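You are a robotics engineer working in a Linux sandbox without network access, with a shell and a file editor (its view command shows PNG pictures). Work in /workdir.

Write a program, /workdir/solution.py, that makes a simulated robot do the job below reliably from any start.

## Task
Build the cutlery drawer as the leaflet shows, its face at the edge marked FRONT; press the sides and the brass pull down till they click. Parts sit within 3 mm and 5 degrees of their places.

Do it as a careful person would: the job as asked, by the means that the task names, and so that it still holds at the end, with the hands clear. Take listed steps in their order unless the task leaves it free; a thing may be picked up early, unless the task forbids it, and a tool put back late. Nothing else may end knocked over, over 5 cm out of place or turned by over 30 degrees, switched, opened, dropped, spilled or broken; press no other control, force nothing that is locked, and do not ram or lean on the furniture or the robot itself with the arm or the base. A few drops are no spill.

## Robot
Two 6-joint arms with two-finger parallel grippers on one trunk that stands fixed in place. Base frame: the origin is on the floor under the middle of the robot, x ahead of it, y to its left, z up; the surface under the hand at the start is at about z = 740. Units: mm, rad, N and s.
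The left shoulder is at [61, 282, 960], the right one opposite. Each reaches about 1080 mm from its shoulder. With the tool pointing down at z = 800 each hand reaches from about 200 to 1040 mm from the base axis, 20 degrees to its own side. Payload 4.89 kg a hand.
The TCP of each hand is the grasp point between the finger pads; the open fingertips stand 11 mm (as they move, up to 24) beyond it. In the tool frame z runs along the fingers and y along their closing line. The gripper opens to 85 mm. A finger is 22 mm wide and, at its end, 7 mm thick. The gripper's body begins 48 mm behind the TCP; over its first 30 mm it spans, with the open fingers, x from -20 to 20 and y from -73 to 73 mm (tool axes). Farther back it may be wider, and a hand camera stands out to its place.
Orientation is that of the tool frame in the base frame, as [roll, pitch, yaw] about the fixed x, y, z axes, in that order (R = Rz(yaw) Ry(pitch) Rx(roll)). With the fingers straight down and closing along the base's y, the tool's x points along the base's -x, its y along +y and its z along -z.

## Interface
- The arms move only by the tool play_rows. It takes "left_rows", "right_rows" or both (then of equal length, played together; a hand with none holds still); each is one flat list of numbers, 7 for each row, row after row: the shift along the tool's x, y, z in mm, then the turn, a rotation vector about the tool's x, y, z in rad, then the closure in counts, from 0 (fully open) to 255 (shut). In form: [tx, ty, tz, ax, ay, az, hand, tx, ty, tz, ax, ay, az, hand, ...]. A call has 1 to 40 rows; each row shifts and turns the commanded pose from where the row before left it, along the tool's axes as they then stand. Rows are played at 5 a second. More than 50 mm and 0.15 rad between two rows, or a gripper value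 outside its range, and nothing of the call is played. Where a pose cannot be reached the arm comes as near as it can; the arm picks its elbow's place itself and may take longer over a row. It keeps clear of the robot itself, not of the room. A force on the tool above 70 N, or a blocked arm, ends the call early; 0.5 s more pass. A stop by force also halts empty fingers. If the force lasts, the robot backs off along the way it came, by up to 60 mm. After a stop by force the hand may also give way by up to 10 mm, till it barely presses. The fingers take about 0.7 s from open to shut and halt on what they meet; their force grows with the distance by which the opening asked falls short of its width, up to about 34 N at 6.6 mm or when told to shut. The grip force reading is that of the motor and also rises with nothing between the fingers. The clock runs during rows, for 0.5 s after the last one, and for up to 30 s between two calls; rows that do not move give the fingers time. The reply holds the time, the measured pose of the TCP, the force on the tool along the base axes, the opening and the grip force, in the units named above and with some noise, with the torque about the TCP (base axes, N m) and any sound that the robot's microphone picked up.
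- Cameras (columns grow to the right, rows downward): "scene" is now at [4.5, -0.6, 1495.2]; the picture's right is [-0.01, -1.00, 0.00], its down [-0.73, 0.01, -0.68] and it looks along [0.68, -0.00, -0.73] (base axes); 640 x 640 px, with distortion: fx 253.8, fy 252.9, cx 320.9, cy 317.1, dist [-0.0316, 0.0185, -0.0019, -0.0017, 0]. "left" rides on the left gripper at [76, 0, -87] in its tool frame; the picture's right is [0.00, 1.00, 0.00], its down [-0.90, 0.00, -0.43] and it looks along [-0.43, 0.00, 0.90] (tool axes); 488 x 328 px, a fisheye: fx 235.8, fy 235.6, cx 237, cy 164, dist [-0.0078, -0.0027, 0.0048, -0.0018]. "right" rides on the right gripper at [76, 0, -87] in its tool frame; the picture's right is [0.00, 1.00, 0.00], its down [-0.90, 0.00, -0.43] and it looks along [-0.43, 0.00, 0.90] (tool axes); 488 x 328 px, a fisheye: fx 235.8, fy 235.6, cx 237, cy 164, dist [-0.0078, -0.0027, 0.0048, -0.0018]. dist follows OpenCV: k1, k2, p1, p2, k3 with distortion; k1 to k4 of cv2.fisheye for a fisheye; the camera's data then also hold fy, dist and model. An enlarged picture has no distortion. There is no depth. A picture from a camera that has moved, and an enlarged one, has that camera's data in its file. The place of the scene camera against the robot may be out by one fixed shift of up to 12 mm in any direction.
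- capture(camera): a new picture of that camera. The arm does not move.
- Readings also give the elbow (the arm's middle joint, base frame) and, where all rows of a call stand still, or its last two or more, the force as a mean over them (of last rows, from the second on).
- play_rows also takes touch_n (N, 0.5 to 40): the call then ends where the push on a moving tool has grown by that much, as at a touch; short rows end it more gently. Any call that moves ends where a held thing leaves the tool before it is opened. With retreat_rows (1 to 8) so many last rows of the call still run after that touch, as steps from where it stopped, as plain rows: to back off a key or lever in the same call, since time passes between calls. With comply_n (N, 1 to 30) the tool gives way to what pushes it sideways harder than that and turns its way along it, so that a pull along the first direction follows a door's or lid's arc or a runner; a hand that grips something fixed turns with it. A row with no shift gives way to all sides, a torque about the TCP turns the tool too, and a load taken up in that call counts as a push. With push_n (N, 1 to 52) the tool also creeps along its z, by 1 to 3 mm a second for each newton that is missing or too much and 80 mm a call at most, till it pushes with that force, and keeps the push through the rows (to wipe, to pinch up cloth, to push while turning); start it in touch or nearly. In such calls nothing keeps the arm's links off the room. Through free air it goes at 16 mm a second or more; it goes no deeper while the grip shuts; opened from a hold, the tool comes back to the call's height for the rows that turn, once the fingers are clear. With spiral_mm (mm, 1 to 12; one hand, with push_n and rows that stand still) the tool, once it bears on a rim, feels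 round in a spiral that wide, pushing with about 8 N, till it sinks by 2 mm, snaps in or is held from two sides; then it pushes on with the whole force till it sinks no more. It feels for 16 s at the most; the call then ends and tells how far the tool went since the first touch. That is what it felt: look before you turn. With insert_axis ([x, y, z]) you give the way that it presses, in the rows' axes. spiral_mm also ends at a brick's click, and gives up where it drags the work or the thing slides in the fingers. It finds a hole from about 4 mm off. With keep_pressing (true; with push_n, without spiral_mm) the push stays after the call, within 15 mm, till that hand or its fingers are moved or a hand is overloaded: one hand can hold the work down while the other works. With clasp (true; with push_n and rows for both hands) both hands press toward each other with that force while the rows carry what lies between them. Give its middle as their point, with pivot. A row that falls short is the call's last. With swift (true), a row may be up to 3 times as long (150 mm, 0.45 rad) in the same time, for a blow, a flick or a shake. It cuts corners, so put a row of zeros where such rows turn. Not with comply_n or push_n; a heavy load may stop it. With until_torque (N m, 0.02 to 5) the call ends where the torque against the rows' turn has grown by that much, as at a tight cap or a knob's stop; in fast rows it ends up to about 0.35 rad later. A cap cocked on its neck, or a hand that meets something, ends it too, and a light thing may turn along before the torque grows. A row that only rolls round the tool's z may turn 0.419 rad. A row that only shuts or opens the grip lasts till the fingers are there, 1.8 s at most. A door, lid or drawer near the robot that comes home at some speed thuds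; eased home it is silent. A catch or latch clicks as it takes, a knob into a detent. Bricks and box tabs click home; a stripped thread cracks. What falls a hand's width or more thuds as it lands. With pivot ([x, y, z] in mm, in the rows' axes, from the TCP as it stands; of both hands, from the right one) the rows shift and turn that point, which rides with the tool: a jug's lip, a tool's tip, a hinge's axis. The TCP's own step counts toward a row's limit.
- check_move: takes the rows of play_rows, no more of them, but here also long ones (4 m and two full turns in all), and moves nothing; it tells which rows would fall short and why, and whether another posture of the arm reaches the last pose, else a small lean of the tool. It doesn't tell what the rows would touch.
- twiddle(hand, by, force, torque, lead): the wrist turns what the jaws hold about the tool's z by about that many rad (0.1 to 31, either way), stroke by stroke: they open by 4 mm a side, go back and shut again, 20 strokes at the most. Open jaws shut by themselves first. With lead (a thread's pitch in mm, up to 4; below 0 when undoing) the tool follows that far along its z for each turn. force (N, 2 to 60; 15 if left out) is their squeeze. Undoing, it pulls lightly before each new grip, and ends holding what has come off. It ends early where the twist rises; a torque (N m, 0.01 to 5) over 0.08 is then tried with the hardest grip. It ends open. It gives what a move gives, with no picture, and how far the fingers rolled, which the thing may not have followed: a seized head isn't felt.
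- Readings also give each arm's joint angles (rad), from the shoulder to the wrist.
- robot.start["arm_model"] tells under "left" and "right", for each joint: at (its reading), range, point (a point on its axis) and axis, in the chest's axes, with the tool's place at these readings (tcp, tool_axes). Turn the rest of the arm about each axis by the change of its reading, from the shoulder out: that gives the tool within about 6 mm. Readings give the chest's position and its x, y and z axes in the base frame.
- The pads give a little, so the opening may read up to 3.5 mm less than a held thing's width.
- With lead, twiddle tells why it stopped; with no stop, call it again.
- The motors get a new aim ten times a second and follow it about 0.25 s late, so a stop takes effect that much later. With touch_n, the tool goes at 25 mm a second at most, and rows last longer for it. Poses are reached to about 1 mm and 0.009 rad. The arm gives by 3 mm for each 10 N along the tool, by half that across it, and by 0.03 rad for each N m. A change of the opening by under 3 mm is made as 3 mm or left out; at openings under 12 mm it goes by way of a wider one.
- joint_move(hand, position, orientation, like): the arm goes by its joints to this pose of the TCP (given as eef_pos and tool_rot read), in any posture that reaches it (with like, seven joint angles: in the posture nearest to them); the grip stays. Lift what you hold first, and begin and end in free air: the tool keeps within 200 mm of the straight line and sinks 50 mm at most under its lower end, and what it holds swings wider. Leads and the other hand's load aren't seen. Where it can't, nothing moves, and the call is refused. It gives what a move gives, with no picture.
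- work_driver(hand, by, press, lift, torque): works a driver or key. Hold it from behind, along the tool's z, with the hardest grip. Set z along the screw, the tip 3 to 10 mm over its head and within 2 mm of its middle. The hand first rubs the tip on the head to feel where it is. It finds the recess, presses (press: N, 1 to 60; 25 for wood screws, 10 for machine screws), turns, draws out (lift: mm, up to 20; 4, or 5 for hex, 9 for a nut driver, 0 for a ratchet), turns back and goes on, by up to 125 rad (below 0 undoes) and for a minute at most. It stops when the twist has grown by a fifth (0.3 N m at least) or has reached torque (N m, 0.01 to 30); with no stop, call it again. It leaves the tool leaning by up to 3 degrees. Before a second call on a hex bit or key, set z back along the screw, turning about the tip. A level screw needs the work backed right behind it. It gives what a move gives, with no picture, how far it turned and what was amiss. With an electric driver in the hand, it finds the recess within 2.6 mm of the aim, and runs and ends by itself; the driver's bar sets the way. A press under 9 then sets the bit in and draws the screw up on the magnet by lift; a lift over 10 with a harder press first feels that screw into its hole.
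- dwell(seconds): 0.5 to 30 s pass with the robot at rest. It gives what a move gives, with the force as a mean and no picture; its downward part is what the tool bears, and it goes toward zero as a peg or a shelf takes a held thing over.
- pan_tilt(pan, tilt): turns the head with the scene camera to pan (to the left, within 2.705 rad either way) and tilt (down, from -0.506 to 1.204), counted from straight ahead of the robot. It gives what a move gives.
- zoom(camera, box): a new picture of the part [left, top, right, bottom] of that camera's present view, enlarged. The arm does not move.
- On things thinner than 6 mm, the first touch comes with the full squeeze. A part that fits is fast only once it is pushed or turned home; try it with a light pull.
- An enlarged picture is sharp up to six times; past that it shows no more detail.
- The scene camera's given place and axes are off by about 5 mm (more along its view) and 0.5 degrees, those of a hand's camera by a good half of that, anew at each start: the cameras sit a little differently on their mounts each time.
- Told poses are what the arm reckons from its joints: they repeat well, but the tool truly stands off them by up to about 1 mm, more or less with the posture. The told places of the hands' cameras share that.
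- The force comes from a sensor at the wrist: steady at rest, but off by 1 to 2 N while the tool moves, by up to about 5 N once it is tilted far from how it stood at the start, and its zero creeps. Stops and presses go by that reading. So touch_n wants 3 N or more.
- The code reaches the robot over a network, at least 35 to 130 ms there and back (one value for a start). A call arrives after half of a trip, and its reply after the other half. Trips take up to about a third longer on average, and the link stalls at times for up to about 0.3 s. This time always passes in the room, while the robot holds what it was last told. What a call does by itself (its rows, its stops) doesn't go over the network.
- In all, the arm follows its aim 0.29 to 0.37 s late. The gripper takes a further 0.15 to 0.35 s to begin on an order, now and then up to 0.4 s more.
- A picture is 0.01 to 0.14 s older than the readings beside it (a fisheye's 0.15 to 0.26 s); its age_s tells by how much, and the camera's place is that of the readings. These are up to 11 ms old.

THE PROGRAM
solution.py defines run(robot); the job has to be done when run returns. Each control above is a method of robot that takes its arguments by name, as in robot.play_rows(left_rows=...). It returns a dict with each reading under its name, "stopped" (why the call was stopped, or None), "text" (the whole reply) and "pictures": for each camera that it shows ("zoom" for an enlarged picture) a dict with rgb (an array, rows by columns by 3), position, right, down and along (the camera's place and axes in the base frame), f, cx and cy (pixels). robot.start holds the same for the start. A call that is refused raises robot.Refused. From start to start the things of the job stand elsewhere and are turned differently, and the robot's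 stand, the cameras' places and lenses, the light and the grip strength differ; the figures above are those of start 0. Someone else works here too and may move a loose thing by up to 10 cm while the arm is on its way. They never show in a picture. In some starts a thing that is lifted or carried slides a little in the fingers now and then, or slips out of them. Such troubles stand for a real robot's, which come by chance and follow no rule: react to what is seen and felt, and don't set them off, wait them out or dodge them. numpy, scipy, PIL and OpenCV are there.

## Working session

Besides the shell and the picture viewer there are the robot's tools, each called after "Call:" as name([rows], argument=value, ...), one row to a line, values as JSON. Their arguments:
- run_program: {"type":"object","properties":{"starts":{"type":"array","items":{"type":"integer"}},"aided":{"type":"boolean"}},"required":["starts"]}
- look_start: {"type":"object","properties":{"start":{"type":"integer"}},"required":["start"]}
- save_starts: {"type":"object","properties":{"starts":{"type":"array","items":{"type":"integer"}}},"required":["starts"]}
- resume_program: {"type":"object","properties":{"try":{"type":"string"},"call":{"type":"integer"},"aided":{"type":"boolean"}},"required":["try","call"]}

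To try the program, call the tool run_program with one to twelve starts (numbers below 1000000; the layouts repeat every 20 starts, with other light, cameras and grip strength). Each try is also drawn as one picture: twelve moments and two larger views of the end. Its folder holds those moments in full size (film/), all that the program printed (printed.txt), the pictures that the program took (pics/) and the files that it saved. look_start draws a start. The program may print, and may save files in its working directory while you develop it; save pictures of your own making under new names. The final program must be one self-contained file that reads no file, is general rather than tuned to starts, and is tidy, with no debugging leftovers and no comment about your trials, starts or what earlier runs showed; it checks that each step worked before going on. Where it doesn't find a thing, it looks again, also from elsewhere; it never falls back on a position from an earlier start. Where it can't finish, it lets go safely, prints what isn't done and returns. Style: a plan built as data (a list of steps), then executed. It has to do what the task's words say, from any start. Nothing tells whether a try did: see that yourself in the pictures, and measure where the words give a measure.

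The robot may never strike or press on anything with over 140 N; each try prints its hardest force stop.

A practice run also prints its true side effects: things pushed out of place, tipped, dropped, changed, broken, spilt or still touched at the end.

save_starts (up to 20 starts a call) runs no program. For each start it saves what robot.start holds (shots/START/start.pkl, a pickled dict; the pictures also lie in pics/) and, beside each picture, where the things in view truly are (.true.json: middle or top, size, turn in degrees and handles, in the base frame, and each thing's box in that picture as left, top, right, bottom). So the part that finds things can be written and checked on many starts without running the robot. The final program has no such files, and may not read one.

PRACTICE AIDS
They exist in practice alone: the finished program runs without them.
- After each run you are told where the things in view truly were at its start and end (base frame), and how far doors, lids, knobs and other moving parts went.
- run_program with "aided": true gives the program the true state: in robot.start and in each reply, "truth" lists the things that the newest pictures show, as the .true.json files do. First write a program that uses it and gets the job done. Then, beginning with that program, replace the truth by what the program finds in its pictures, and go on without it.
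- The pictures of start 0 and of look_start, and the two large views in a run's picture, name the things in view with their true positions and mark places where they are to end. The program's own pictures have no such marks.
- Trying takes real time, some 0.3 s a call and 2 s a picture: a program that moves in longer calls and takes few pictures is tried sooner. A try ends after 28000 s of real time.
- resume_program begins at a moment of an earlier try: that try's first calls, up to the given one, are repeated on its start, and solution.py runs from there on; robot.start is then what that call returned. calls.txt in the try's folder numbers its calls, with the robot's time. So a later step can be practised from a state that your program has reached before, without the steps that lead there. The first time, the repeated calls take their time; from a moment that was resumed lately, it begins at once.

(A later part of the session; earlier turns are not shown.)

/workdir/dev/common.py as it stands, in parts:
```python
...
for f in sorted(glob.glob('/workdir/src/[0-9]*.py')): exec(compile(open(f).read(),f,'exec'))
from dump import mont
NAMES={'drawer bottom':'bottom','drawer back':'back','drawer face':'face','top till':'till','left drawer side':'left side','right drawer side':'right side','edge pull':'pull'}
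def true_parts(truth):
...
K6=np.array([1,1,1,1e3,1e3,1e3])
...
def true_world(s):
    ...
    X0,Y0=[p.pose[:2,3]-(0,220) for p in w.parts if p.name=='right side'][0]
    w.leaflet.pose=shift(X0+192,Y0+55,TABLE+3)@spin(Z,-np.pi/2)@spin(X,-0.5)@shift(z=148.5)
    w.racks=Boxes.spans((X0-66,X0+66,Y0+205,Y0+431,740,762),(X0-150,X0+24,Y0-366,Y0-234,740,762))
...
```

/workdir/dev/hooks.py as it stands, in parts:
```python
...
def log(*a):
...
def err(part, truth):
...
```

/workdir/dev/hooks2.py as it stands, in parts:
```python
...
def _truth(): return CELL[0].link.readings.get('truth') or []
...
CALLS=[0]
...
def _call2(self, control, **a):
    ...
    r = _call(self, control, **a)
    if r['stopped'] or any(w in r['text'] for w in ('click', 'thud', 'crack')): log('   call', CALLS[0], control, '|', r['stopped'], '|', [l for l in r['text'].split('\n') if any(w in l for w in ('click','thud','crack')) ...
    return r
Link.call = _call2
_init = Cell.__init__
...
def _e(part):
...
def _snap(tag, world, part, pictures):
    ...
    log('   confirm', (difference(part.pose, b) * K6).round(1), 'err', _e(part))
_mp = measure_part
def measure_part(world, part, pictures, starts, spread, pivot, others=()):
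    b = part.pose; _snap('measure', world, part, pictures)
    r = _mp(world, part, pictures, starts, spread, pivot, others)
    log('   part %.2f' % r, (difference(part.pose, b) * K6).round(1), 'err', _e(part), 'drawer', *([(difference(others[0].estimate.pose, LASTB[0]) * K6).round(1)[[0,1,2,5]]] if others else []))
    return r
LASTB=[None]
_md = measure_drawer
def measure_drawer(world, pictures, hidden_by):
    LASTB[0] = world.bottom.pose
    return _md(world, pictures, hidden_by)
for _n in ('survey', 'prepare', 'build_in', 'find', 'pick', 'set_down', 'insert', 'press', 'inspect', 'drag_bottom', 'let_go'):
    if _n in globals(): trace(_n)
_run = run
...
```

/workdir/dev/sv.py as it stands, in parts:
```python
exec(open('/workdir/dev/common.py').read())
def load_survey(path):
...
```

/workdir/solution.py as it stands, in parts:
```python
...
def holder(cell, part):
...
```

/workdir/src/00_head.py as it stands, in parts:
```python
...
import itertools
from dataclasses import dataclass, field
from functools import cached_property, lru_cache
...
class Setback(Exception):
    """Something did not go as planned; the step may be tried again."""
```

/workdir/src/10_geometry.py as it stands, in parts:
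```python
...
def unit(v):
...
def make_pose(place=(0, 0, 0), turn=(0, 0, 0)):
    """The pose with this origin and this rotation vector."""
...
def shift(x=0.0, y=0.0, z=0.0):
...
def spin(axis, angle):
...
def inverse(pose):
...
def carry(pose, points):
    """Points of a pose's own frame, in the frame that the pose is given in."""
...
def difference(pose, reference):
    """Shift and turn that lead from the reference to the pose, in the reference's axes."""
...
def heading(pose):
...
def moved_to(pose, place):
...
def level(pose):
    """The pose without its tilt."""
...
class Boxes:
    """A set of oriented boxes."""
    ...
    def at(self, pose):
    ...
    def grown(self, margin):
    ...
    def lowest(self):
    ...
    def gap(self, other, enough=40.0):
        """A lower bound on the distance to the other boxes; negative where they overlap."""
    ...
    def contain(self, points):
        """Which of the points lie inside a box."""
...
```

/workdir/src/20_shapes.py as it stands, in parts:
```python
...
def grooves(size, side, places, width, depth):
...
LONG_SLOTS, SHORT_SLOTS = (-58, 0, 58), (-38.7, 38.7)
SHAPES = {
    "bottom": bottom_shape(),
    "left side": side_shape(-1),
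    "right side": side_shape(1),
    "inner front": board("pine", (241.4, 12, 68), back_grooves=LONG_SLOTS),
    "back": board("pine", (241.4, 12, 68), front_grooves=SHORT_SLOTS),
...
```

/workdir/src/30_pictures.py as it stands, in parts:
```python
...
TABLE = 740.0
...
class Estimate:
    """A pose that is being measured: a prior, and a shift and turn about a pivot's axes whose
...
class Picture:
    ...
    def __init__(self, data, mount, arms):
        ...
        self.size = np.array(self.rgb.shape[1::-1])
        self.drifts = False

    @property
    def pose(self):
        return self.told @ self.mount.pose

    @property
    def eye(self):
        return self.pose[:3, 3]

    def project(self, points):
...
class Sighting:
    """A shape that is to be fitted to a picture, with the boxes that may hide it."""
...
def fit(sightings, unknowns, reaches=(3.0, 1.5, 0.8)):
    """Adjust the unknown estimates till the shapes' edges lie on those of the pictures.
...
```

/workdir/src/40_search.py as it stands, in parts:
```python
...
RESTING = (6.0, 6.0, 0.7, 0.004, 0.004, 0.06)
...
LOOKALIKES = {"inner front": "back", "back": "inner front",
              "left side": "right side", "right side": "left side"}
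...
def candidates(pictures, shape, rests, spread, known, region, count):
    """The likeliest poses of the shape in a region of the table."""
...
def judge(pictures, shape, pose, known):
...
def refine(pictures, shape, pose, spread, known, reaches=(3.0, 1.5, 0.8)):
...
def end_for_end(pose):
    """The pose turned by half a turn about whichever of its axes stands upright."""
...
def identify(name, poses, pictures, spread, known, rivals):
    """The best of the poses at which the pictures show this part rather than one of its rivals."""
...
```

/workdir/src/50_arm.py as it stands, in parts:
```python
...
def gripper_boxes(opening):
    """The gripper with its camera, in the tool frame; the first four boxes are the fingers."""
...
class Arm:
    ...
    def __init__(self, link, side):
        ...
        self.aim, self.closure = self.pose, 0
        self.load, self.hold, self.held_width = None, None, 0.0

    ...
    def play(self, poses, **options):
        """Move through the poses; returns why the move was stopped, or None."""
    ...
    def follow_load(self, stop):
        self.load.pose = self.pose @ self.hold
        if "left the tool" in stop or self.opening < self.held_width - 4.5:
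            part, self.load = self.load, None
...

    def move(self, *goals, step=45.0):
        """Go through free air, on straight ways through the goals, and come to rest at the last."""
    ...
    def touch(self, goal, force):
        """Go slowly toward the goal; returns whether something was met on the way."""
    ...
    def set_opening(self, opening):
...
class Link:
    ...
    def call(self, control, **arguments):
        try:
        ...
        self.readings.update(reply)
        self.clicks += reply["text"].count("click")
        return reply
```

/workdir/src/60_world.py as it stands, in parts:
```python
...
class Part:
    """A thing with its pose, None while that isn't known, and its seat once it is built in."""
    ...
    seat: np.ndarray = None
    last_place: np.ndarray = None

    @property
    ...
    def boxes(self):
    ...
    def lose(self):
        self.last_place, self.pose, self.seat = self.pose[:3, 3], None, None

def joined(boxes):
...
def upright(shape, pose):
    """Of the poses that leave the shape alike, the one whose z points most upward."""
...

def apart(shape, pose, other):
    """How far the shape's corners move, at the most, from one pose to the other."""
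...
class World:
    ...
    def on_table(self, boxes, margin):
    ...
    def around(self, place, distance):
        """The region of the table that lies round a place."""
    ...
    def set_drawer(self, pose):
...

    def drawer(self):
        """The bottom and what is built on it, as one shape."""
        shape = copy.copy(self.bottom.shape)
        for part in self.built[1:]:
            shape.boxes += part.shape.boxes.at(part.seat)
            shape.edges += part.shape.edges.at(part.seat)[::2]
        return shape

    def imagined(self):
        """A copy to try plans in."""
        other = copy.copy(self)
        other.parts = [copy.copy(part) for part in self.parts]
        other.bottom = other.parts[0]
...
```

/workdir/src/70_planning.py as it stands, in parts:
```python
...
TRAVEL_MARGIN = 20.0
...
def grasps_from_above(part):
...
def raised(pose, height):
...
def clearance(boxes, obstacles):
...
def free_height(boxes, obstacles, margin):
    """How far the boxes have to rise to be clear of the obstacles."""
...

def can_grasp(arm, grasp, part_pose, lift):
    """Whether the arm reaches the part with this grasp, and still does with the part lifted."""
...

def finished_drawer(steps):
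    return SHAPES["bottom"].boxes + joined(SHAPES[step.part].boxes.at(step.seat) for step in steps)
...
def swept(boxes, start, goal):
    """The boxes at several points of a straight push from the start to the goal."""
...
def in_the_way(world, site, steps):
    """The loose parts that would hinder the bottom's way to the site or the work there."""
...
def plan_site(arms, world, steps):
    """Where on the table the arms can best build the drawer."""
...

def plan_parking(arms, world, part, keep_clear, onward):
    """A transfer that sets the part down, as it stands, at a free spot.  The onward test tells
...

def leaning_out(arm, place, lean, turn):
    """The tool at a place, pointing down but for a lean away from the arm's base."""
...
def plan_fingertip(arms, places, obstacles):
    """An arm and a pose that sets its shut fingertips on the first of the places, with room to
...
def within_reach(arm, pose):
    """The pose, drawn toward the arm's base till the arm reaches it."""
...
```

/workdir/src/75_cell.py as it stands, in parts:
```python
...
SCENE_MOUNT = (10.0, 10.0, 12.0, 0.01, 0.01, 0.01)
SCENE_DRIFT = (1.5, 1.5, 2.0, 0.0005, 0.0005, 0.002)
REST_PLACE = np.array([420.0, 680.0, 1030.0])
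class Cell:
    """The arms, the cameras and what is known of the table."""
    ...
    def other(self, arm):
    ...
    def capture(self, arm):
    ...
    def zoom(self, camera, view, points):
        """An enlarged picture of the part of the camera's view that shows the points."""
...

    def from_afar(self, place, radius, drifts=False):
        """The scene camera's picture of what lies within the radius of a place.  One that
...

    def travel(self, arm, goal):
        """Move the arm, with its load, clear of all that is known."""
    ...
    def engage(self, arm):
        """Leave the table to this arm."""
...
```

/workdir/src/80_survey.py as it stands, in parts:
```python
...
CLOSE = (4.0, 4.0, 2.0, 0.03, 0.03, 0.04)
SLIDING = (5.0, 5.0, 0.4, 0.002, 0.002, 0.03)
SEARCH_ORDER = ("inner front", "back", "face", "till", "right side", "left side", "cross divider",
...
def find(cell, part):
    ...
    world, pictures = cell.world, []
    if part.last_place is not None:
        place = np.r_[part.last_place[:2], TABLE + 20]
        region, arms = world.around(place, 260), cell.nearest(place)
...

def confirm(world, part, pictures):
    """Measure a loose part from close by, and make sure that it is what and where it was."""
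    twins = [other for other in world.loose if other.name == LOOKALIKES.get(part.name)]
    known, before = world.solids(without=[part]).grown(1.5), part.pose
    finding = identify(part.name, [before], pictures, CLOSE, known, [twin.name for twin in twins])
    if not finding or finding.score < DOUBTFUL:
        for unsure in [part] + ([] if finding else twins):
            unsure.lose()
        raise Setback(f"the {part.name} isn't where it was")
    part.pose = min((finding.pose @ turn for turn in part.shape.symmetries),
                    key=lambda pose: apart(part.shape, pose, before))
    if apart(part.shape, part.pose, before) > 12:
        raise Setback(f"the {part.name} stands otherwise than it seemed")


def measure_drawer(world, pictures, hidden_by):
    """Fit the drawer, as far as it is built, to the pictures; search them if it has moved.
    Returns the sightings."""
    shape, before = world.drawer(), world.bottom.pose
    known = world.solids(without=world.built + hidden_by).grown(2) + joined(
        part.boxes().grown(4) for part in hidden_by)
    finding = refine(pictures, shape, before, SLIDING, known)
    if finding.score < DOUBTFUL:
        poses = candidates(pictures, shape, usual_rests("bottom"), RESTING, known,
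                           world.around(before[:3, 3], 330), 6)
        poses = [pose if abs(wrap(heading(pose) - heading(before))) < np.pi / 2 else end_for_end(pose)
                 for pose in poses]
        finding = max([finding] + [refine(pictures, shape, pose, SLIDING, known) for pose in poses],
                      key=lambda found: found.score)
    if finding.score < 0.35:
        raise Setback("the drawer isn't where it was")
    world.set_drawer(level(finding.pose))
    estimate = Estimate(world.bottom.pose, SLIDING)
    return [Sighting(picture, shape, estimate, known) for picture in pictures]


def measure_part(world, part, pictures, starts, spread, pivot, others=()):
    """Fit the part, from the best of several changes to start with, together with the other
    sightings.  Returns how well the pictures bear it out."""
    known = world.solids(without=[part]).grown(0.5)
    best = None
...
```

View /workdir/pics/m.png

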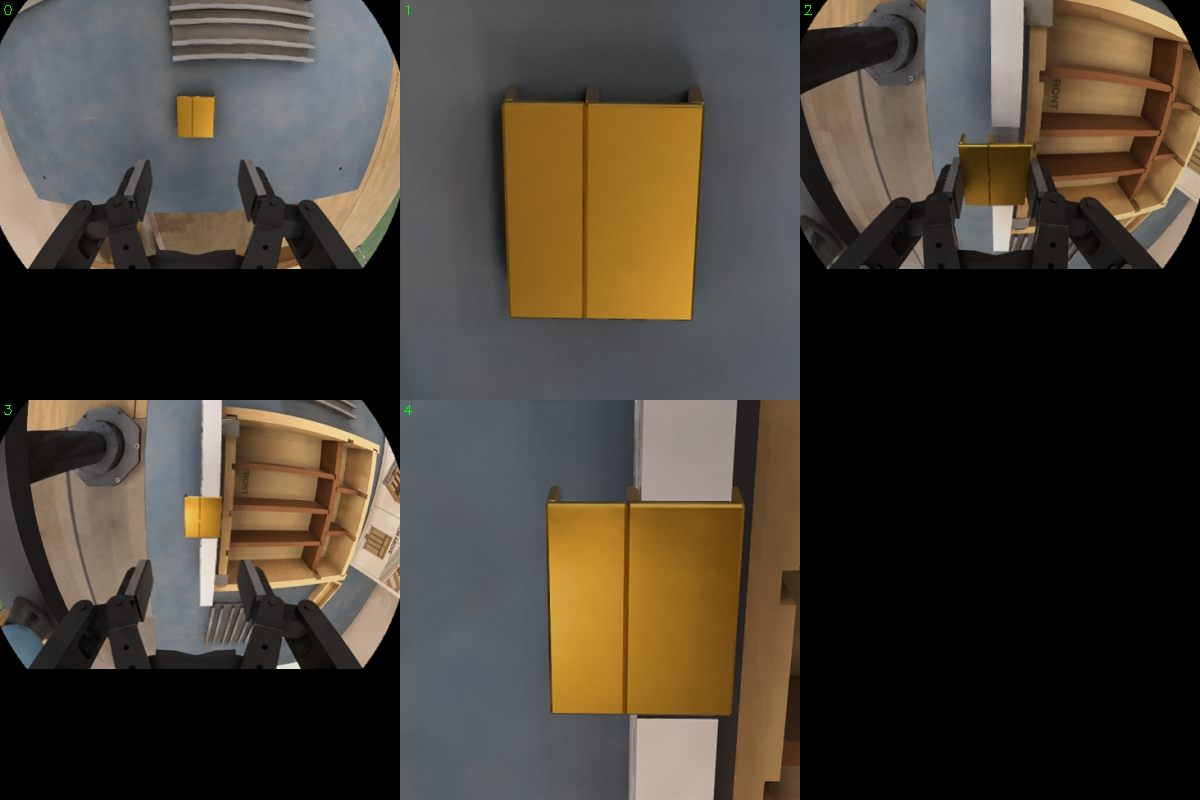

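```bash
cd /workdir; python3 - <<'E'
# ---- arm ----
p='src/50_arm.py'; s=open(p).read()
s=s.replace("self.load, self.hold, self.held_width = None, None, 0.0","self.load, self.hold, self.grasp = None, None, None")
s=s.replace("self.opening < self.held_width - 4.5","self.opening < self.grasp.width - 4.5")
s=s.replace('''    @property
    def force(self):
        return np.array(self.link.readings[f"{self.side}_force"])
''','''    @property
    def force(self):
        return np.array(self.link.readings[f"{self.side}_force"])

    @property
    def moment(self):
        return np.array(self.link.readings[f"{self.side}_moment"])
''')
s=s.replace('''        self.clicks += reply["text"].count("click")
''','''        heard = reply["text"].partition("heard:")[2]
        self.clicks += "snap" in heard or "click" in heard
''')
open(p,'w').write(s)

# ---- world ----
p='src/60_world.py'; s=open(p).read()
s=s.replace('''    last_place: np.ndarray = None
''','''    last_pose: np.ndarray = None
    clicked: bool = False
''')
s=s.replace("self.last_place, self.pose, self.seat = self.pose[:3, 3], None, None","self.last_pose, self.pose, self.seat = self.pose, None, None")
a=s.index('    def drawer(self)'); b=s.index('    def imagined')
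s=s[:a]+'''    def drawer(self):
        """The bottom and what is built on it, as one shape without the edges in its joints."""
        shape = copy.copy(self.bottom.shape)
        solids = [part.shape.boxes.at(part.seat) for part in self.built]
        shape.boxes, shape.edges = joined(solids), shape.edges[:0]
        for index, part in enumerate(self.built):
            edges = part.shape.edges.at(part.seat)
            others = joined(solids[:index] + solids[index + 1:]).grown(1.5)
            shape.edges += edges[~others.contain(edges.points)]
        return shape

'''+s[b:]
s=s.replace('''def apart(''','''def squared(pose):
    """The pose, turned so that the axis that is nearest to the upright is truly upright."""
    axis = pose[:3, np.abs(pose[2, :3]).argmax()]
    turn = np.cross(axis * np.sign(axis[2]), Z)
    return moved_to(spin(unit(turn), np.arcsin(np.linalg.norm(turn))) @ pose, pose[:3, 3])


def nearest_alike(shape, pose, other):
    """Of the poses that leave the shape alike, the one nearest to the other."""
    return min((pose @ turn for turn in shape.symmetries), key=lambda alike: apart(shape, alike, other))


def apart(''')
open(p,'w').write(s)

# ---- planning ----
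p='src/70_planning.py'; s=open(p).read()
a=s.index('def can_grasp'); b=s.index('def finished_drawer')
s=s[:a]+'''def holder(arms, part):
    return next((arm for arm in arms if arm.load is part), None)


class Spot:
    """A pose at which a part is to be taken or let go, with the obstacles there."""

    def __init__(self, shape, pose, obstacles):
        self.pose, self.own, self.obstacles = pose, shape.boxes.at(pose), obstacles
        self.lift = free_height(self.own, obstacles, 6.0) + 12

    def cost(self, arm, grasp):
        """What it costs the arm to use this grasp here; infinite if it can't."""
        tool, strain = self.pose @ grasp.tool, 0.0
        for pose in (tool, raised(tool, self.lift), tool @ shift(z=-60)):
            posture = arm.posture(pose)
            strain = max(strain, posture.strain)
            if tool[2, 2] > -0.7 or not posture.easy:
                return np.inf
        gripper = gripper_boxes(grasp.opening)
        if (gripper.at(tool).gap(self.own) < 1
                or gripper_boxes(round(grasp.width)).at(tool).lowest() < TABLE + 1):
            return np.inf
        room = min(gripper.at(tool @ shift(z=-back)).gap(self.obstacles) for back in (0, 20, 45))
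        return strain + max(0, 6 - room) / 2 if room > 1.2 else np.inf


@dataclass
class Transfer:
    """Which arm holds a part, how, and the pose at which it takes it or lets go of it."""
    arm: Arm
    grasp: Grasp
    goal: np.ndarray
    cost: float


def ways_to_hold(arms, world, part):
    """The ways to take the part where it is, the firmest first; or the way it is held."""
    arm = holder(arms, part)
    if arm:
        yield Transfer(arm, replace(arm.grasp, tool=inverse(arm.hold), cost=0.0), part.pose, 0.0)
        return
    spot = Spot(part.shape, part.pose, world.obstacles(without=[part]))
    for grasp, arm in itertools.product(grasps_from_above(part), arms):
        cost = grasp.cost + spot.cost(arm, grasp)
        if np.isfinite(cost):
            yield Transfer(arm, grasp, part.pose, cost)


def plan_transfer(arms, world, part, goal, holds=None):
    """The best way to take the part to the goal, or to a pose that is alike; None if there is none."""
    obstacles = world.obstacles(without=[part])
    spots = [Spot(part.shape, goal @ turn, obstacles) for turn in part.shape.symmetries]
    best = Transfer(None, None, None, np.inf)
    for hold in ways_to_hold(arms, world, part) if holds is None else holds:
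        arm, grasp = hold.arm, hold.grasp
        if grasp.cost > best.cost:
            break
        for spot in spots:
            turns = [arm.posture(pose @ grasp.tool).turn for pose in (part.pose, spot.pose)]
            cost = hold.cost + spot.cost(arm, grasp) + 0.15 * abs(turns[1] - turns[0])
            if cost < best.cost:
                best = Transfer(arm, grasp, spot.pose, cost)
    return best if best.arm else None


def varied(holds, count):
    """The best of the holds, but only one for each place and slant of a hand."""
    chosen = {}
    for hold in sorted(holds, key=lambda hold: hold.cost):
        tool = hold.grasp.tool
        mark = *np.rint(tool[:3, :3].ravel() * 2), *np.rint(tool[:3, 3] @ tool[:3, :2] / 15)
        chosen.setdefault((hold.arm.side, *mark), hold)
    return list(chosen.values())[:count]


def plan_meeting(world, part, giver, taker):
    """A pose of the part above the table at which both hands can hold it; None if there is none."""
    tools = giver.grasp.tool, taker.grasp.tool
    across = unit(carry(tools[1], -240 * Z) - carry(tools[0], -240 * Z))
    down = tools[0][:3, 2] + tools[1][:3, 2] - 0.1 * tools[0][:3, 0]
    ahead = unit(np.cross(down, across))
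    frame = np.eye(4)
    frame[:3, :3] = np.column_stack([ahead, across, np.cross(ahead, across)])
    facing = spin(Z, np.pi * (giver.arm.sign > 0)) @ inverse(frame)
    obstacles = world.obstacles(without=[part])
    leans = sorted(itertools.product((0, -0.4, 0.4), (0, -0.4, 0.4), (0, -0.4, 0.4, -0.8, 0.8)),
                   key=np.linalg.norm)
    for height, lean, ahead in itertools.product((140, 190, 250), leans, (170, 90)):
        pose = make_pose((world.table[0, 0] + ahead, 0, TABLE + height), lean) @ facing
        sides = []
        for hold in (giver, taker):
            poses = [pose @ hold.grasp.tool @ shift(z=-back) for back in (0, 110)]
            postures = [hold.arm.posture(tool) for tool in poses]
            if all(posture.easy and posture.strain < 0.5 for posture in postures):
                sides.append((joined(gripper_boxes(hold.grasp.opening).at(tool) for tool in poses),
                              joined(posture.boxes() for posture in postures)))
        if len(sides) == 2 and sides[0][1].gap(sides[1][1]) > 30 and clearance(
                joined([*sides[0], *sides[1], part.shape.boxes.at(pose)]), obstacles) > 30:
            return pose
    return None


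def plan_handover(arms, world, part, goal):
    """How one hand takes the part, where it passes it on, and how the other takes it to the goal."""
    obstacles, takers = world.obstacles(without=[part]), []
    for turn in part.shape.symmetries:
        takers += ways_to_hold(arms, world, Part(part.name, goal @ turn), obstacles)
    pairs = itertools.product(varied(ways_to_hold(arms, world, part), 60), varied(takers, 60))
    tried = 0
    for giver, taker in sorted(pairs, key=lambda pair: pair[0].cost + pair[1].cost):
        hands = (joined(gripper_boxes(hold.grasp.opening).at(hold.grasp.tool @ shift(z=-back))
                        for back in (0, 25, 50)) for hold in (giver, taker))
        if giver.arm is not taker.arm and tried < 30 and Boxes.gap(*hands, 13.0) > 12:
            meeting, tried = plan_meeting(world, part, giver, taker), tried + 1
            if meeting is not None:
                return giver, meeting, taker
    return None


'''+s[b:]
s=s.replace('''def ways_to_hold(arms, world, part):''','''def ways_to_hold(arms, obstacles, part):''')
s=s.replace("    spot = Spot(part.shape, part.pose, world.obstacles(without=[part]))\n","    spot = Spot(part.shape, part.pose, obstacles)\n")
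s=s.replace("ways_to_hold(arms, world, part) if holds","ways_to_hold(arms, obstacles, part) if holds")
s=s.replace("ways_to_hold(arms, world, Part(part.name, goal @ turn), obstacles)","ways_to_hold(arms, obstacles, Part(part.name, goal @ turn))")
s=s.replace("varied(ways_to_hold(arms, world, part), 60)","varied(ways_to_hold(arms, obstacles, part), 60)")
a=s.index('def plan_parking'); b=s.index('def leaning_out')
s=s[:a]+'''def plan_parking(arms, world, part, keep_clear, onward=None):
    """A transfer that sets the part down, as it stands, at a free spot; if an onward goal is
    given, at one from which it can be taken there."""
    obstacles = world.obstacles(without=[part])
    holds = varied(ways_to_hold(arms, obstacles, part), 40)
    holds.sort(key=lambda hold: hold.grasp.cost)
    rest = moved_to(squared(part.pose), (0, 0, 0))
    rest = raised(rest, TABLE - part.shape.boxes.at(rest).lowest())
    spots = [(np.hypot(x - part.pose[0, 3], y - part.pose[1, 3]) + 30 * abs(turn)
              + 2 * max(0, min(np.hypot(x - arm.base[0], y - arm.base[1]) for arm in arms) - 750),
              x, y, turn)
             for x, y, turn in itertools.product(range(440, 960, 25), range(-700, 701, 35),
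                                                 np.arange(-3, 5) * np.pi / 4)]
    for margin in (65.0, 40.0, 25.0):
        poses = (shift(x, y) @ spin(Z, turn) @ rest for _, x, y, turn in sorted(spots))
        free = (pose for pose in poses for boxes in [part.shape.hull.at(pose)]
                if world.on_table(boxes, 25) and boxes.gap(obstacles + keep_clear, margin) == margin)
        for pose in itertools.islice(free, 0, 180, 3):
            transfer = plan_transfer(arms, world, part, pose, holds)
            if transfer and (onward is None or plan_transfer(arms, world, part, onward, ways_to_hold(
                    arms, obstacles, Part(part.name, transfer.goal)))):
                return transfer
    return None


'''+s[b:]
open(p,'w').write(s)
p='src/00_head.py'; s=open(p).read()
s=s.replace("from dataclasses import dataclass, field","from dataclasses import dataclass, replace")
open(p,'w').write(s)

# ---- cell ----
p='src/75_cell.py'; s=open(p).read()
a=s.index('    def from_afar'); b=s.index('    def travel')
s=s[:a]+'''    def from_afar(self, place, radius):
        """The scene camera's picture of what lies within the radius of a place."""
        return self.zoom("scene", self.overview, place + radius * np.array([X, -X, Y, -Y]))

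    def close_ups(self, arm, part, from_afar=False):
        """The hand's picture of the part, enlarged too if that is small.  With the scene camera's
        picture added, both cameras get mounts of their own that may be fitted to agree."""
        pictures = [self.capture(arm)]
        corners = part.shape.hull.at(part.pose).grown(12).corners()[0]
        if np.ptp(pictures[0].project(corners), axis=0).max() < 150:
            pictures.append(self.zoom(arm.side, pictures[0], corners))
        if from_afar:
            mount = Estimate(self.mounts[arm.side].pose, HAND_DRIFT)
            for picture in pictures:
                picture.mount = mount
            pictures.append(self.from_afar(part.pose[:3, 3] - 20 * Z, part.shape.half[0] + 60))
            pictures[-1].mount = Estimate(self.mounts["scene"].pose, SCENE_DRIFT)
        return pictures

'''+s[b:]
s=s.replace("SCENE_DRIFT =","HAND_DRIFT = (0.3, 0.4, 0.6, 0.001, 0.001, 0.001)\nSCENE_DRIFT =")
open(p,'w').write(s)
p='src/30_pictures.py'; s=open(p).read()
s=s.replace("        self.drifts = False\n","")
open(p,'w').write(s)

# ---- survey ----
p='src/80_survey.py'; s=open(p).read()
s=s.replace("part.last_place is not None","part.last_pose is not None").replace("part.last_place[:2]","part.last_pose[:2, 3]")
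a=s.index('def confirm(')
s=s[:a]+'''def confirm(world, part, pictures):
    """Measure a loose part from close by, and make sure that it is what and where it was."""
    twins = [other for other in world.loose if other.name == LOOKALIKES.get(part.name)]
    known, before = world.solids(without=[part]).grown(1.5), part.pose
    finding, square = (identify(part.name, [pose], pictures, spread, known, [twin.name for twin in twins])
                       for pose, spread in ((before, CLOSE), (squared(before), RESTING)))
    if square and (not finding or square.score > finding.score - 0.05):
        finding = square
    if not finding or finding.score < DOUBTFUL:
        for unsure in [part] + ([] if finding else twins):
            unsure.lose()
        raise Setback(f"the {part.name} isn't where it was")
    part.pose = nearest_alike(part.shape, finding.pose, before)
    if apart(part.shape, part.pose, before) > 12:
        raise Setback(f"the {part.name} stands otherwise than it seemed")


def lying(pose):
    """The bottom's pose, laid flat on the table."""
    return shift(*pose[:2, 3], TABLE + SHAPES["bottom"].half[2]) @ spin(Z, heading(pose))


def measure_drawer(world, pictures):
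    """Fit the drawer, as far as it is built, to the pictures; search them if it has moved.
    Returns its sightings."""
    shape, before = world.drawer(), lying(world.bottom.pose)
    known = world.solids(without=world.built).grown(3)
    finding = refine(pictures, shape, before, SLIDING, known, (5.0, 2.5, 1.2, 0.8))
    if finding.score < SURE:
        poses = candidates(pictures, shape, usual_rests("bottom"), RESTING, known,
                           world.around(before[:3, 3], 330), 4)
        poses = [lying(pose if pose[:3, 0] @ before[:3, 0] > 0 else end_for_end(pose)) for pose in poses]
        poses += [before @ shift(*way) for way in 12 * np.array([X, -X, Y, -Y])]
        finding = max([finding] + [refine(pictures, shape, pose, SLIDING, known) for pose in poses],
                      key=lambda found: found.score)
    log('   drawer %.2f' % finding.score)
    if finding.score < DOUBTFUL:
        raise Setback("the drawer isn't where it was")
    world.set_drawer(lying(finding.pose))
    estimate = Estimate(world.bottom.pose, SLIDING)
    return [Sighting(picture, shape, estimate, known) for picture in pictures]


def measure_part(world, part, pictures, pivot, spread, starts, drawer):
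    """Fit the part, from the best of several changes about the pivot, and then together with
    the drawer's sightings and the cameras' mounts.  Returns how well the pictures bear it out."""
    known, fits = world.solids(without=[part]).grown(0.5), []
    for start in starts:
        estimate = Estimate(pivot @ start @ inverse(pivot) @ part.pose, spread, pivot)
        sightings = [Sighting(picture, part.shape, estimate, known) for picture in pictures]
        fit(sightings, [estimate])
        score = judge(pictures, part.shape, estimate.pose, known).score
        fits.append((score - apart(part.shape, estimate.pose, part.pose) / 800, sightings))
    rating, sightings = max(fits, key=lambda fitted: fitted[0])
    unknowns = [estimate for sighting in sightings + drawer
                for estimate in (sighting.estimate, sighting.picture.mount)]
    fit(sightings + drawer, list(dict.fromkeys(unknowns)), (1.5, 0.8))
    part.pose = sightings[0].estimate.pose
    if drawer:
        world.set_drawer(level(drawer[0].estimate.pose))
    return rating


'''
s=s.replace("SLIDING = (5.0, 5.0, 0.4, 0.002, 0.002, 0.03)","SLIDING = (5.0, 5.0, 0.3, 0.001, 0.001, 0.03)")
open(p,'w').write(s)
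E
cat > src/85_skills.py <<'E'
# ---------------------------------------------------------------------------------------------
# What the hands do
# ---------------------------------------------------------------------------------------------

HELD = (0.8, 0.05, 4.0, 0.0005, 0.05, 0.0005)
SLIDES = [shift(z=sink) @ spin(Y, tilt) for sink in (0, -6) for tilt in (0, -0.07, 0.07, -0.18, 0.18)]
SEATED = (1.5, 1.5, 4.0, 0.03, 0.03, 0.01)
RISES = [shift(z=rise) for rise in (0, 5, 11)]
LOOK_DISTANCE = 110.0


def stand_off(cell, tool, opening):
    """The tool's pose, backed off till the fingers, open or shut, are clear of everything."""
    obstacles, fingers = cell.world.obstacles(), gripper_boxes(opening) + gripper_boxes(0)
    poses = [tool @ shift(z=-back) for back in np.arange(15.0, 120.0, 3.0)]
    return next((pose for pose in poses if fingers.at(pose).gap(obstacles) > 6), poses[-1])


def close_on(arm, part, grasp):
    """Slide the open fingers over the part and shut them on it."""
    start = arm.aim
    met = arm.touch(part.pose @ grasp.tool, 8)
    if not met:
        arm.set_opening(0)
    if met or abs(arm.opening - grasp.width) > 3.5:
        arm.set_opening(grasp.opening)
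        arm.move(start, step=15.0)
        raise Setback(f"the {arm.side} hand got no hold of the {part.name}")
    error = difference(arm.pose, part.pose @ grasp.tool) * (1, 0, 1, 0, 1, 0)
    arm.load, arm.grasp = part, grasp
    arm.hold = inverse(grasp.tool @ make_pose(error[:3], error[3:]))


def take(cell, arm, part, grasp):
    """Look at the part from some way off and from close by, then take hold of it."""
    arm.set_opening(grasp.opening)
    cell.travel(arm, within_reach(arm, part.pose @ grasp.tool @ shift(z=-LOOK_DISTANCE)))
    pictures = cell.close_ups(arm, part)
    confirm(cell.world, part, pictures)
    cell.travel(arm, stand_off(cell, part.pose @ grasp.tool, grasp.opening))
    confirm(cell.world, part, pictures + cell.close_ups(arm, part))
    arm.move(stand_off(cell, part.pose @ grasp.tool, grasp.opening))
    close_on(arm, part, grasp)


def let_go(cell, arm):
    """Open the fingers and draw them off the part."""
    arm.load = None
    arm.set_opening(arm.grasp.opening)
    arm.move(stand_off(cell, arm.aim, arm.grasp.opening), step=15.0)


def lift(cell, arm):
    """Raise the load straight up till it is free."""
    part, start = arm.load, arm.aim
    height = free_height(part.boxes(), cell.world.obstacles(without=[part]), 6.0) + 10
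    if arm.touch(raised(start, height), 15):
        arm.touch(start, 15)
        let_go(cell, arm)
        raise Setback(f"the {part.name} is stuck")


def pick(cell, transfer, part):
    """Pick the part up, unless the arm holds it already."""
    if transfer.arm.load is not part:
        cell.engage(transfer.arm)
        take(cell, transfer.arm, part, transfer.grasp)
        lift(cell, transfer.arm)


def measure_load(cell, arm, with_drawer=False):
    """Measure how the load sits between the pads, along which it may have slid."""
    world, part, tool = cell.world, arm.load, arm.pose
    pictures = cell.close_ups(arm, part, from_afar=True)
    drawer = measure_drawer(world, pictures) if with_drawer else []
    pivot = tool @ shift(z=6) @ spin(Y, np.arctan2(tool[2, 0], tool[2, 2]))
    measure_part(world, part, pictures, pivot, HELD, SLIDES, drawer)
    arm.hold = inverse(tool) @ part.pose


def set_down(cell, arm, goal):
    """Carry the load to a place on the table and leave it there."""
    part = arm.load
    cell.travel(arm, raised(goal, TRAVEL_MARGIN + 5) @ inverse(arm.hold))
    measure_load(cell, arm)
    arm.move(raised(goal, 8) @ inverse(arm.hold))
    arm.touch(raised(goal, -6) @ inverse(arm.hold), 4)
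    part.pose = goal
    let_go(cell, arm)


def hand_over(cell, part, giver, meeting, taker):
    """Pass the part from one hand to the other."""
    pick(cell, giver, part)
    cell.travel(giver.arm, meeting @ inverse(giver.arm.hold))
    measure_load(cell, giver.arm)
    take(cell, taker.arm, part, taker.grasp)
    let_go(cell, giver.arm)
    cell.travel(giver.arm, giver.arm.aim @ shift(z=-50))
    cell.rest(giver.arm)


def line_up(cell, arm, tool_at, height):
    """Bring the load to this height over its seat, and correct its place by sight."""
    world, part = cell.world, arm.load
    for _ in range(4):
        arm.move(tool_at(height))
        expected = inverse(world.bottom.pose) @ part.pose
        measure_load(cell, arm, with_drawer=True)
        if apart(part.shape, inverse(world.bottom.pose) @ part.pose, expected) < 1.5:
            break
    arm.move(tool_at(height))


def pass_rim(arm, tool_at, rim):
    """Ease the load past a rim, shaking it a little; returns whether it hangs free again."""
    arm.play([arm.aim] * 3)
    free = arm.force[2]
    if arm.touch(tool_at(rim + 1.5), 8):
        return False
    shakes = [(0, 0, -1), (1, 0, -1.5), (0, 1, -1.5), (-1, 0, -2), (0, -1, -2), (0, 0, -3), (0, 0, -4.5)]
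    poses = [tool_at(rim + z, 1.2 * x, 1.2 * y) for x, y, z in shakes for _ in range(2)]
    stopped = arm.play(poses + poses[-1:] * 2, touch_n=20)
    log('   rim', rim, 'force', arm.force - (0, 0, free), arm.moment, stopped)
    return not stopped and arm.force[2] - free < 2.5


def insert(cell, arm, step, seat):
    """Hold the load over its seat, line it up by sight and lower it in."""
    world, part, top = cell.world, arm.load, step.rims[0]

    def tool_at(height, x=0.0, y=0.0):
        lead = step.lead * np.clip(height / top, 0, 1)
        return world.bottom.pose @ shift(x, y - lead, height) @ seat @ inverse(arm.hold)

    cell.engage(arm)
    cell.travel(arm, tool_at(top + 25))
    for _ in range(3):
        measure_load(cell, arm, with_drawer=True)
        line_up(cell, arm, tool_at, top + 5)
        clicks = cell.link.clicks
        if all(pass_rim(arm, tool_at, rim) for rim in step.rims):
            arm.touch(tool_at(-3), 10)
        part.clicked = cell.link.clicks > clicks
        short = (inverse(world.bottom.pose) @ part.pose)[2, 3] - seat[2, 3]
        log('   short %.1f' % short)
        if part.clicked or short < 4.0:
            return let_go(cell, arm)
        arm.move(raised(arm.aim, top + 20 - short), step=14.0)
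    raise Setback(f"the {part.name} doesn't go in")


def fingertip_on(cell, places):
    """Set shut fingertips on the first of the places; returns their arm."""
    arm, pose = plan_fingertip(cell.arms, places, cell.world.obstacles())
    cell.engage(arm)
    arm.set_opening(0)
    cell.travel(arm, raised(pose, 15))
    if not arm.touch(raised(pose, -12), 5):
        arm.move(raised(pose, 15))
        raise Setback("there was nothing to press on")
    return arm


def press(cell, part, place, force):
    """Press down on a place on the part's top; returns the arm that did."""
    clicks = cell.link.clicks
    arm = fingertip_on(cell, [carry(part.pose, (*place, part.shape.half[2]))])
    start = arm.aim
    arm.play([start] * 10, push_n=force)
    log('   pressed', arm.pose[:3, 3] - start[:3, 3], arm.force)
    arm.move(raised(start, 15), step=15.0)
    part.clicked |= cell.link.clicks > clicks
    return arm


def inspect(cell, arm, part, seat):
    """Look at a part in its seat; returns how far its worst corner is from where it belongs."""
    world = cell.world
    if np.linalg.norm(arm.aim[:3, 3] - part.pose[:3, 3]) > 150:
        raise Setback("no hand is near")
    cell.travel(arm, within_reach(arm, arm.aim @ shift(z=-60)))
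    pictures = cell.close_ups(arm, part, from_afar=True)
    drawer = measure_drawer(world, pictures)
    part.pose = world.bottom.pose @ seat
    if measure_part(world, part, pictures, part.pose, SEATED, RISES, drawer) < 0.35 and not part.clicked:
        part.lose()
        raise Setback(f"the {part.name} isn't in its seat")
    log('   off', (difference(part.pose, world.bottom.pose @ seat) * K6).round(1))
    return apart(part.shape, part.pose, world.bottom.pose @ seat)


def drag_bottom(cell, site):
    """Draw the bottom over the table with the fingertips."""
    world = cell.world
    way = site[:3, 3] - world.bottom.pose[:3, 3]
    place = carry(world.bottom.pose, world.bottom.shape.half[2] * Z) + 60 * unit(way)
    arm = fingertip_on(cell, [place, place + way])
    arm.play([arm.aim] * 3 + arm.way(arm.aim, shift(*way) @ arm.aim, 5.0)[:36], push_n=20)
    arm.move(raised(arm.aim, 30), step=15.0)
    world.set_drawer(shift(*way) @ world.bottom.pose)
    picture = cell.view(arm, world.bottom.pose[:3, 3], 280)
    measure_drawer(world, [picture or cell.from_afar(world.bottom.pose[:3, 3], 250)])


E
cat > src/90_plan.py <<'E'
# ---------------------------------------------------------------------------------------------
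# The plan
# ---------------------------------------------------------------------------------------------

@dataclass(eq=False)
class Step:
    """A part and its seat.  The rims are the heights over the seat at which the part enters
    holes or grooves.  It starts down in front of its seat by the lead, to keep it off its
    neighbours.  A part with catches is pressed at these places of its top till it clicks."""
    part: str
    seat: np.ndarray
    rims: tuple
    lead: float = 0.0
    catches: tuple = ()


ACROSS = np.pi / 2
DOWELS = ((0, 0), (-100, 0), (100, 0))
PLAN = [
    Step("left side", seat("left side", -123, 0, yaw=ACROSS), (9,), catches=DOWELS),
    Step("right side", seat("right side", 123, 0, yaw=ACROSS), (9,), catches=DOWELS),
    Step("inner front", seat("inner front", 0, -123), (68,)),
    Step("back", seat("back", 0, 123), (68,)),
    Step("cross divider", seat("cross divider", 0, 58), (68,)),
    *(Step("long divider", seat("long divider", x, -32.5, yaw=ACROSS), (68, 45)) for x in LONG_SLOTS),
    *(Step("short divider", seat("short divider", x, 90.5, yaw=ACROSS), (68, 45)) for x in SHORT_SLOTS),
    Step("face", seat("face", 0, -145.2, foot=3), (77, 20), lead=2.5),
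    Step("pull", seat("pull", 0, -153.4, foot=82), (16,), catches=((0, 9), (0, 9))),
    Step("till", seat("till", 0, 88, foot=57), (23,), lead=1.5),
]


E
cat > src/95_run.py <<'E'
ATTEMPTS = 10


def park(cell, part, keep_clear, onward=None):
    """Set the part down out of the way; returns whether there was a way to."""
    transfer = plan_parking(cell.arms, cell.world, part, keep_clear, onward)
    if transfer:
        pick(cell, transfer, part)
        set_down(cell, transfer.arm, transfer.goal)
    return transfer is not None


def prepare(cell):
    world = cell.world
    site = plan_site(cell.arms, world, PLAN)
    log('site', site[:2, 3] - world.bottom.pose[:2, 3])
    clear = swept(world.bottom.shape.boxes, world.bottom.pose, site).grown(-30) + finished_drawer(PLAN).at(site)
    for part in in_the_way(world, site, PLAN):
        for _ in range(4):
            try:
                if part.pose is None:
                    find(cell, part)
                park(cell, part, clear)
                break
            except Setback as s:
                log('SETBACK', s)
    if np.linalg.norm(site[:2, 3] - world.bottom.pose[:2, 3]) > 10:
        drag_bottom(cell, site)


def fetch(cell, part, step):
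    """Get the part into a hand that can seat it; returns the transfer that is left to do."""
    world = cell.world
    for _ in range(3):
        goal = world.bottom.pose @ step.seat
        transfer = plan_transfer(cell.arms, world, part, goal)
        if transfer:
            pick(cell, transfer, part)
            return transfer
        stands = upright(part.shape, part.pose)[2, 2] > 0.8
        if stands and park(cell, part, finished_drawer(PLAN).at(world.bottom.pose), goal):
            continue
        handover = plan_handover(cell.arms, world, part, goal)
        if handover:
            hand_over(cell, part, *handover)
        elif not park(cell, part, finished_drawer(PLAN).at(world.bottom.pose)):
            break
    raise Setback(f"no hand can take the {part.name} to its seat")


def secure(cell, arm, part, step):
    """Press the part home and make sure that it is."""
    world = cell.world
    seat_pose = nearest_alike(part.shape, world.bottom.pose @ step.seat, part.pose)
    seat = inverse(world.bottom.pose) @ seat_pose
    for place in step.catches:
        if not part.clicked:
            arm = press(cell, part, place, 50)
    if step.catches and not part.clicked:
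        raise Setback(f"the {part.name} doesn't click")
    for _ in range(3):
        if inspect(cell, arm, part, seat) < 2.5 or part.clicked:
            part.seat = step.seat
            return world.set_drawer(world.bottom.pose)
        part.pose = upright(part.shape, part.pose)
        arm = press(cell, part, (0.6 * part.shape.half[0] * np.clip(50 * part.pose[2, 0], -1, 1), 0), 15)
    raise Setback(f"the {part.name} doesn't sit right")


def build_in(cell, step):
    world = cell.world
    part = next(part for part in world.parts if part.name == step.part and part.seat is None)
    for _ in range(ATTEMPTS):
        try:
            if part.pose is None:
                find(cell, part)
            transfer = fetch(cell, part, step)
            log('transfer', transfer.arm.side, transfer.cost)
            insert(cell, transfer.arm, step, inverse(world.bottom.pose) @ transfer.goal)
            return secure(cell, transfer.arm, part, step)
        except Setback as setback:
            log('SETBACK', setback)
            print(setback)
    raise Setback(f"the {step.part} isn't built in")


def run(robot):
    cell = Cell(robot, [step.part for step in PLAN])
    survey(cell)
    prepare(cell)
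    for step in PLAN:
        build_in(cell, step)
    for arm in cell.arms:
        cell.rest(arm)
E
python3 - <<'E'
p='/workdir/dev/hooks2.py'; s=open(p).read()
s=s.replace('''    if r['stopped'] or any(w in r['text'] for w in ('click', 'thud', 'crack')): log('   call', CALLS[0], control, '|', r['stopped'], '|', [l for l in r['text'].split('\\n') if any(w in l for w in ('click','thud','crack'))])
''','''    h = r['text'].partition('heard:')[2].strip()
    if h or (r['stopped'] and 'as was asked' not in r['stopped']): log('   call', CALLS[0], control, '|', (r['stopped'] or '')[:90], '| heard', h)
''')
a=s.index('_mp = measure_part'); b=s.index('for _n in')
s=s[:a]+'''_mp = measure_part
def measure_part(world, part, pictures, pivot, spread, starts, drawer):
    b = part.pose; _snap('measure', world, part, pictures)
    r = _mp(world, part, pictures, pivot, spread, starts, drawer)
    e = err(world.bottom, _truth())
    log('   part %.2f' % r, (difference(part.pose, b) * K6).round(1), 'err', _e(part), *(['drawer', (difference(world.bottom.pose, LASTB[0]) * K6).round(1)[[0,1,5]], 'err', None if e is None else e[:3].round(1)] if drawer else []))
    return r
LASTB=[None]
_md = measure_drawer
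def measure_drawer(world, pictures):
    LASTB[0] = world.bottom.pose
    return _md(world, pictures)
'''+s[b:]
s=s.replace("'drag_bottom', 'let_go')","'drag_bottom', 'hand_over')")
open(p,'w').write(s)
p='/workdir/dev/common.py'; s=open(p).read()
s=s.replace("from dump import mont","from dump import mont\ndef log(*a): pass")
open(p,'w').write(s)
E
cat > dev/t_plan.py <<'E'
exec(open('/workdir/dev/common.py').read())
def brief(t,part=None):
    if t is None: return 'NONE'
    g=t.grasp.tool; tilt=np.degrees(np.arccos(np.abs(g[:3,2]).max()))
    return f"{t.arm.side[0]}{t.cost:.1f}"+(f"t{tilt:.0f}" if tilt>1 else '')
for s in map(int,sys.argv[1:]):
    d,arms,w=true_world(s); t0=time.time()
    site=plan_site(arms,w,PLAN); t1=time.time()
    out=[f'{s} {t1-t0:.0f}s drag {(site[:2,3]-w.bottom.pose[:2,3]).round().astype(int)}']
    for p in in_the_way(w,site,PLAN):
        clear=swept(w.bottom.shape.boxes,w.bottom.pose,site).grown(-30)+finished_drawer(PLAN).at(site)
        t=plan_parking(arms,w,p,clear)
        out.append(f'park {p.name[:5]} {brief(t,p)} {t.goal[:2,3].astype(int) if t else ""}')
        if t: p.pose=t.goal
    w.set_drawer(site)
    for st in PLAN:
        p=[p for p in w.parts if p.name==st.part and p.seat is None][0]
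        t=plan_transfer(arms,w,p,site@st.seat) if p.pose is not None else None
        if t is None and p.pose is not None:
            t2=time.time()
            k=plan_parking(arms,w,p,finished_drawer(PLAN).at(site),site@st.seat) if p.pose[2,2]>.8 else None
            if k: out.append(f'P({brief(k)} {time.time()-t2:.0f}s)')
            else:
                h=plan_handover(arms,w,p,site@st.seat); out.append(f'H({brief(h[0])} {h[1][:3,3].round()} {brief(h[2])} {time.time()-t2:.0f}s)' if h else 'FAIL')
        else: out.append(brief(t,p))
        p.seat=st.seat; p.pose=site@st.seat
    print(' '.join(out),f'{time.time()-t1:.0f}s',flush=True)
E
sed -i 's/w.leaflet.pose=shift(X0+192,Y0+55,TABLE+3)@spin(Z,-np.pi\/2)@spin(X,-0.5)@shift(z=148.5)/w.leaflet.pose=shift(X0+192,Y0+55,TABLE+6)@spin(Z,-np.pi\/2)@spin(X,-0.62)@shift(z=152.5)/' dev/common.py
export OMP_NUM_THREADS=1 OPENBLAS_NUM_THREADS=1
(python3 dev/t_plan.py 20 21 22 23 24 25 26 27 28 29 > /tmp/p1.txt 2>&1 &  python3 dev/t_plan.py 30 31 32 33 34 35 36 37 38 39 > /tmp/p2.txt 2>&1; wait); cat /tmp/p1.txt /tmp/p2.txt
```

```text
20 4s drag [-150    0] park cross l0.1 [640 385] l0.0 l0.1 r0.1 r3.7 l0.3 l1.2 l1.2 l1.2 l1.2 l1.2 r2.9 l1.1 r4.5t30 2s
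21 45s drag [-105   20] park cross r0.1 [ 665 -420] l0.4 P(l0.3 0s) r4.5t30 r3.6 r0.3 l1.2 l1.2 l1.2 l1.2 l1.2 r9.1t40 FAIL r9.9t40 5s
22 1s drag [0 0] l0.3 r0.2 r0.2 r3.3 r0.4 l1.3 l1.3 l1.3 l1.3 l1.3 r3.0 r0.3 r4.7t10 1s
23 4s drag [-150    0] park cross r0.2 [ 665 -560] l3.7t10 l0.2 r0.3 r3.5 r0.4 l1.3 l1.3 l1.3 l2.5t10 l1.3 r3.1 l0.0 r8.7t40 3s
24 1s drag [-90   0] park cross r1.2 [ 765 -665] l0.0 l1.9t10 r0.1 r0.1 r0.3 l1.2 l1.2 l1.2 l2.3t10 l3.6t20 r3.8 l0.4 r2.6t20 1s
25 3s drag [-105    0] park cross r0.2 [ 615 -525] l0.0 l0.1 r0.1 r3.3 r0.3 l1.2 l1.2 l1.2 l1.2 l1.2 r2.9 FAIL r0.7 3s
26 3s drag [-120  -20] park cross r0.1 [ 590 -560] l0.1 l0.1 r0.1 r3.3 r0.3 l1.2 l1.2 l1.3 l1.2 l1.2 r2.9 FAIL r0.5 3s
27 1s drag [0 0] park cross r1.4 [ 590 -455] l0.0 l0.1 l0.0 r3.3 r0.2 l1.2 l1.2 l1.2 l1.2 l1.2 r2.9 l0.3 r0.5 2s
28 0s drag [0 0] park cross r3.7t20 [ 590 -420] park pull r1.1t10 [615 245] l1.2 l0.4 r0.4 r0.4 r0.1 l1.2 l1.2 l1.2 l1.3 l1.3 r2.8 r0.2 r4.1t30 2s
29 5s drag [-30 -20] park cross l0.3 [515 455] l0.0 l0.1 l0.1 r3.6 l0.3 l1.2 l1.2 l1.2 l1.2 l1.2 r2.9 FAIL r0.5 3s
30 6s drag [-105  -20] park cross r0.2 [ 515 -455] l0.4 l0.6 r0.4 r3.6 r0.2 l1.2 l1.2 l1.2 l1.3 l1.2 r3.2 P(l1.3t10 0s) r0.5 2s
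31 1s drag [0 0] park cross l0.1 [ 490 -280] l0.0 l2.7 l0.0 l4.9t10 r0.1 l1.2 l1.2 l1.3 l1.2 l1.2 r2.8 l1.0 r2.0t10 2s
32 1s drag [-15 -20] park cross r0.2 [ 515 -630] r0.2 l0.2 r0.3 r3.5 r0.1 l1.3 l1.3 l1.3 l1.3 l1.3 r3.1 l0.4 r0.6 2s
33 11s drag [-45   0] l0.6 P(l0.3 1s) r2.4t10 r3.6 r0.3 l1.2 l1.2 l1.2 l1.2 l1.2 r6.2t20 FAIL r2.6t20 30s
34 1s drag [-45  20] park cross r0.2 [ 690 -630] l0.0 l0.0 r0.1 r3.3 H(r1.4 [710.   0. 880.] l2.9 3s) l1.2 l1.2 l1.2 l1.2 l2.2t10 r2.9 l2.7t20 r0.5 4s
35 1s drag [-75  20] l0.0 l0.0 r0.1 r3.3 r0.1 l1.2 l1.2 l1.2 l1.2 l1.2 r2.9 l0.1 r2.0t10 0s
36 1s drag [-60 -20] l0.0 r0.1 r0.1 r3.3 r1.2 l1.2 l1.2 l1.2 l1.2 l1.2 r2.9 l0.3 r0.4 1s
37 3s drag [-105  -40] park cross r2.9 [ 590 -385] l0.4 l0.4 r0.4 r3.6 r0.1 l1.2 l1.2 l1.2 l1.3 l1.2 r3.9 FAIL r4.9t10 2s
38 2s drag [-15  20] park cross r0.2 [ 540 -455] l0.3 l0.3 r0.2 r3.3 r0.0 l1.3 l1.3 l1.3 l1.3 l1.3 r3.0 l0.2 r1.2 2s
39 5s drag [-120  -20] park cross r0.2 [ 515 -455] l0.2 l0.2 r0.3 r3.5 r0.4 l1.3 l1.3 l1.3 l1.3 l1.2 r3.1 l1.1 r0.5 2s
```

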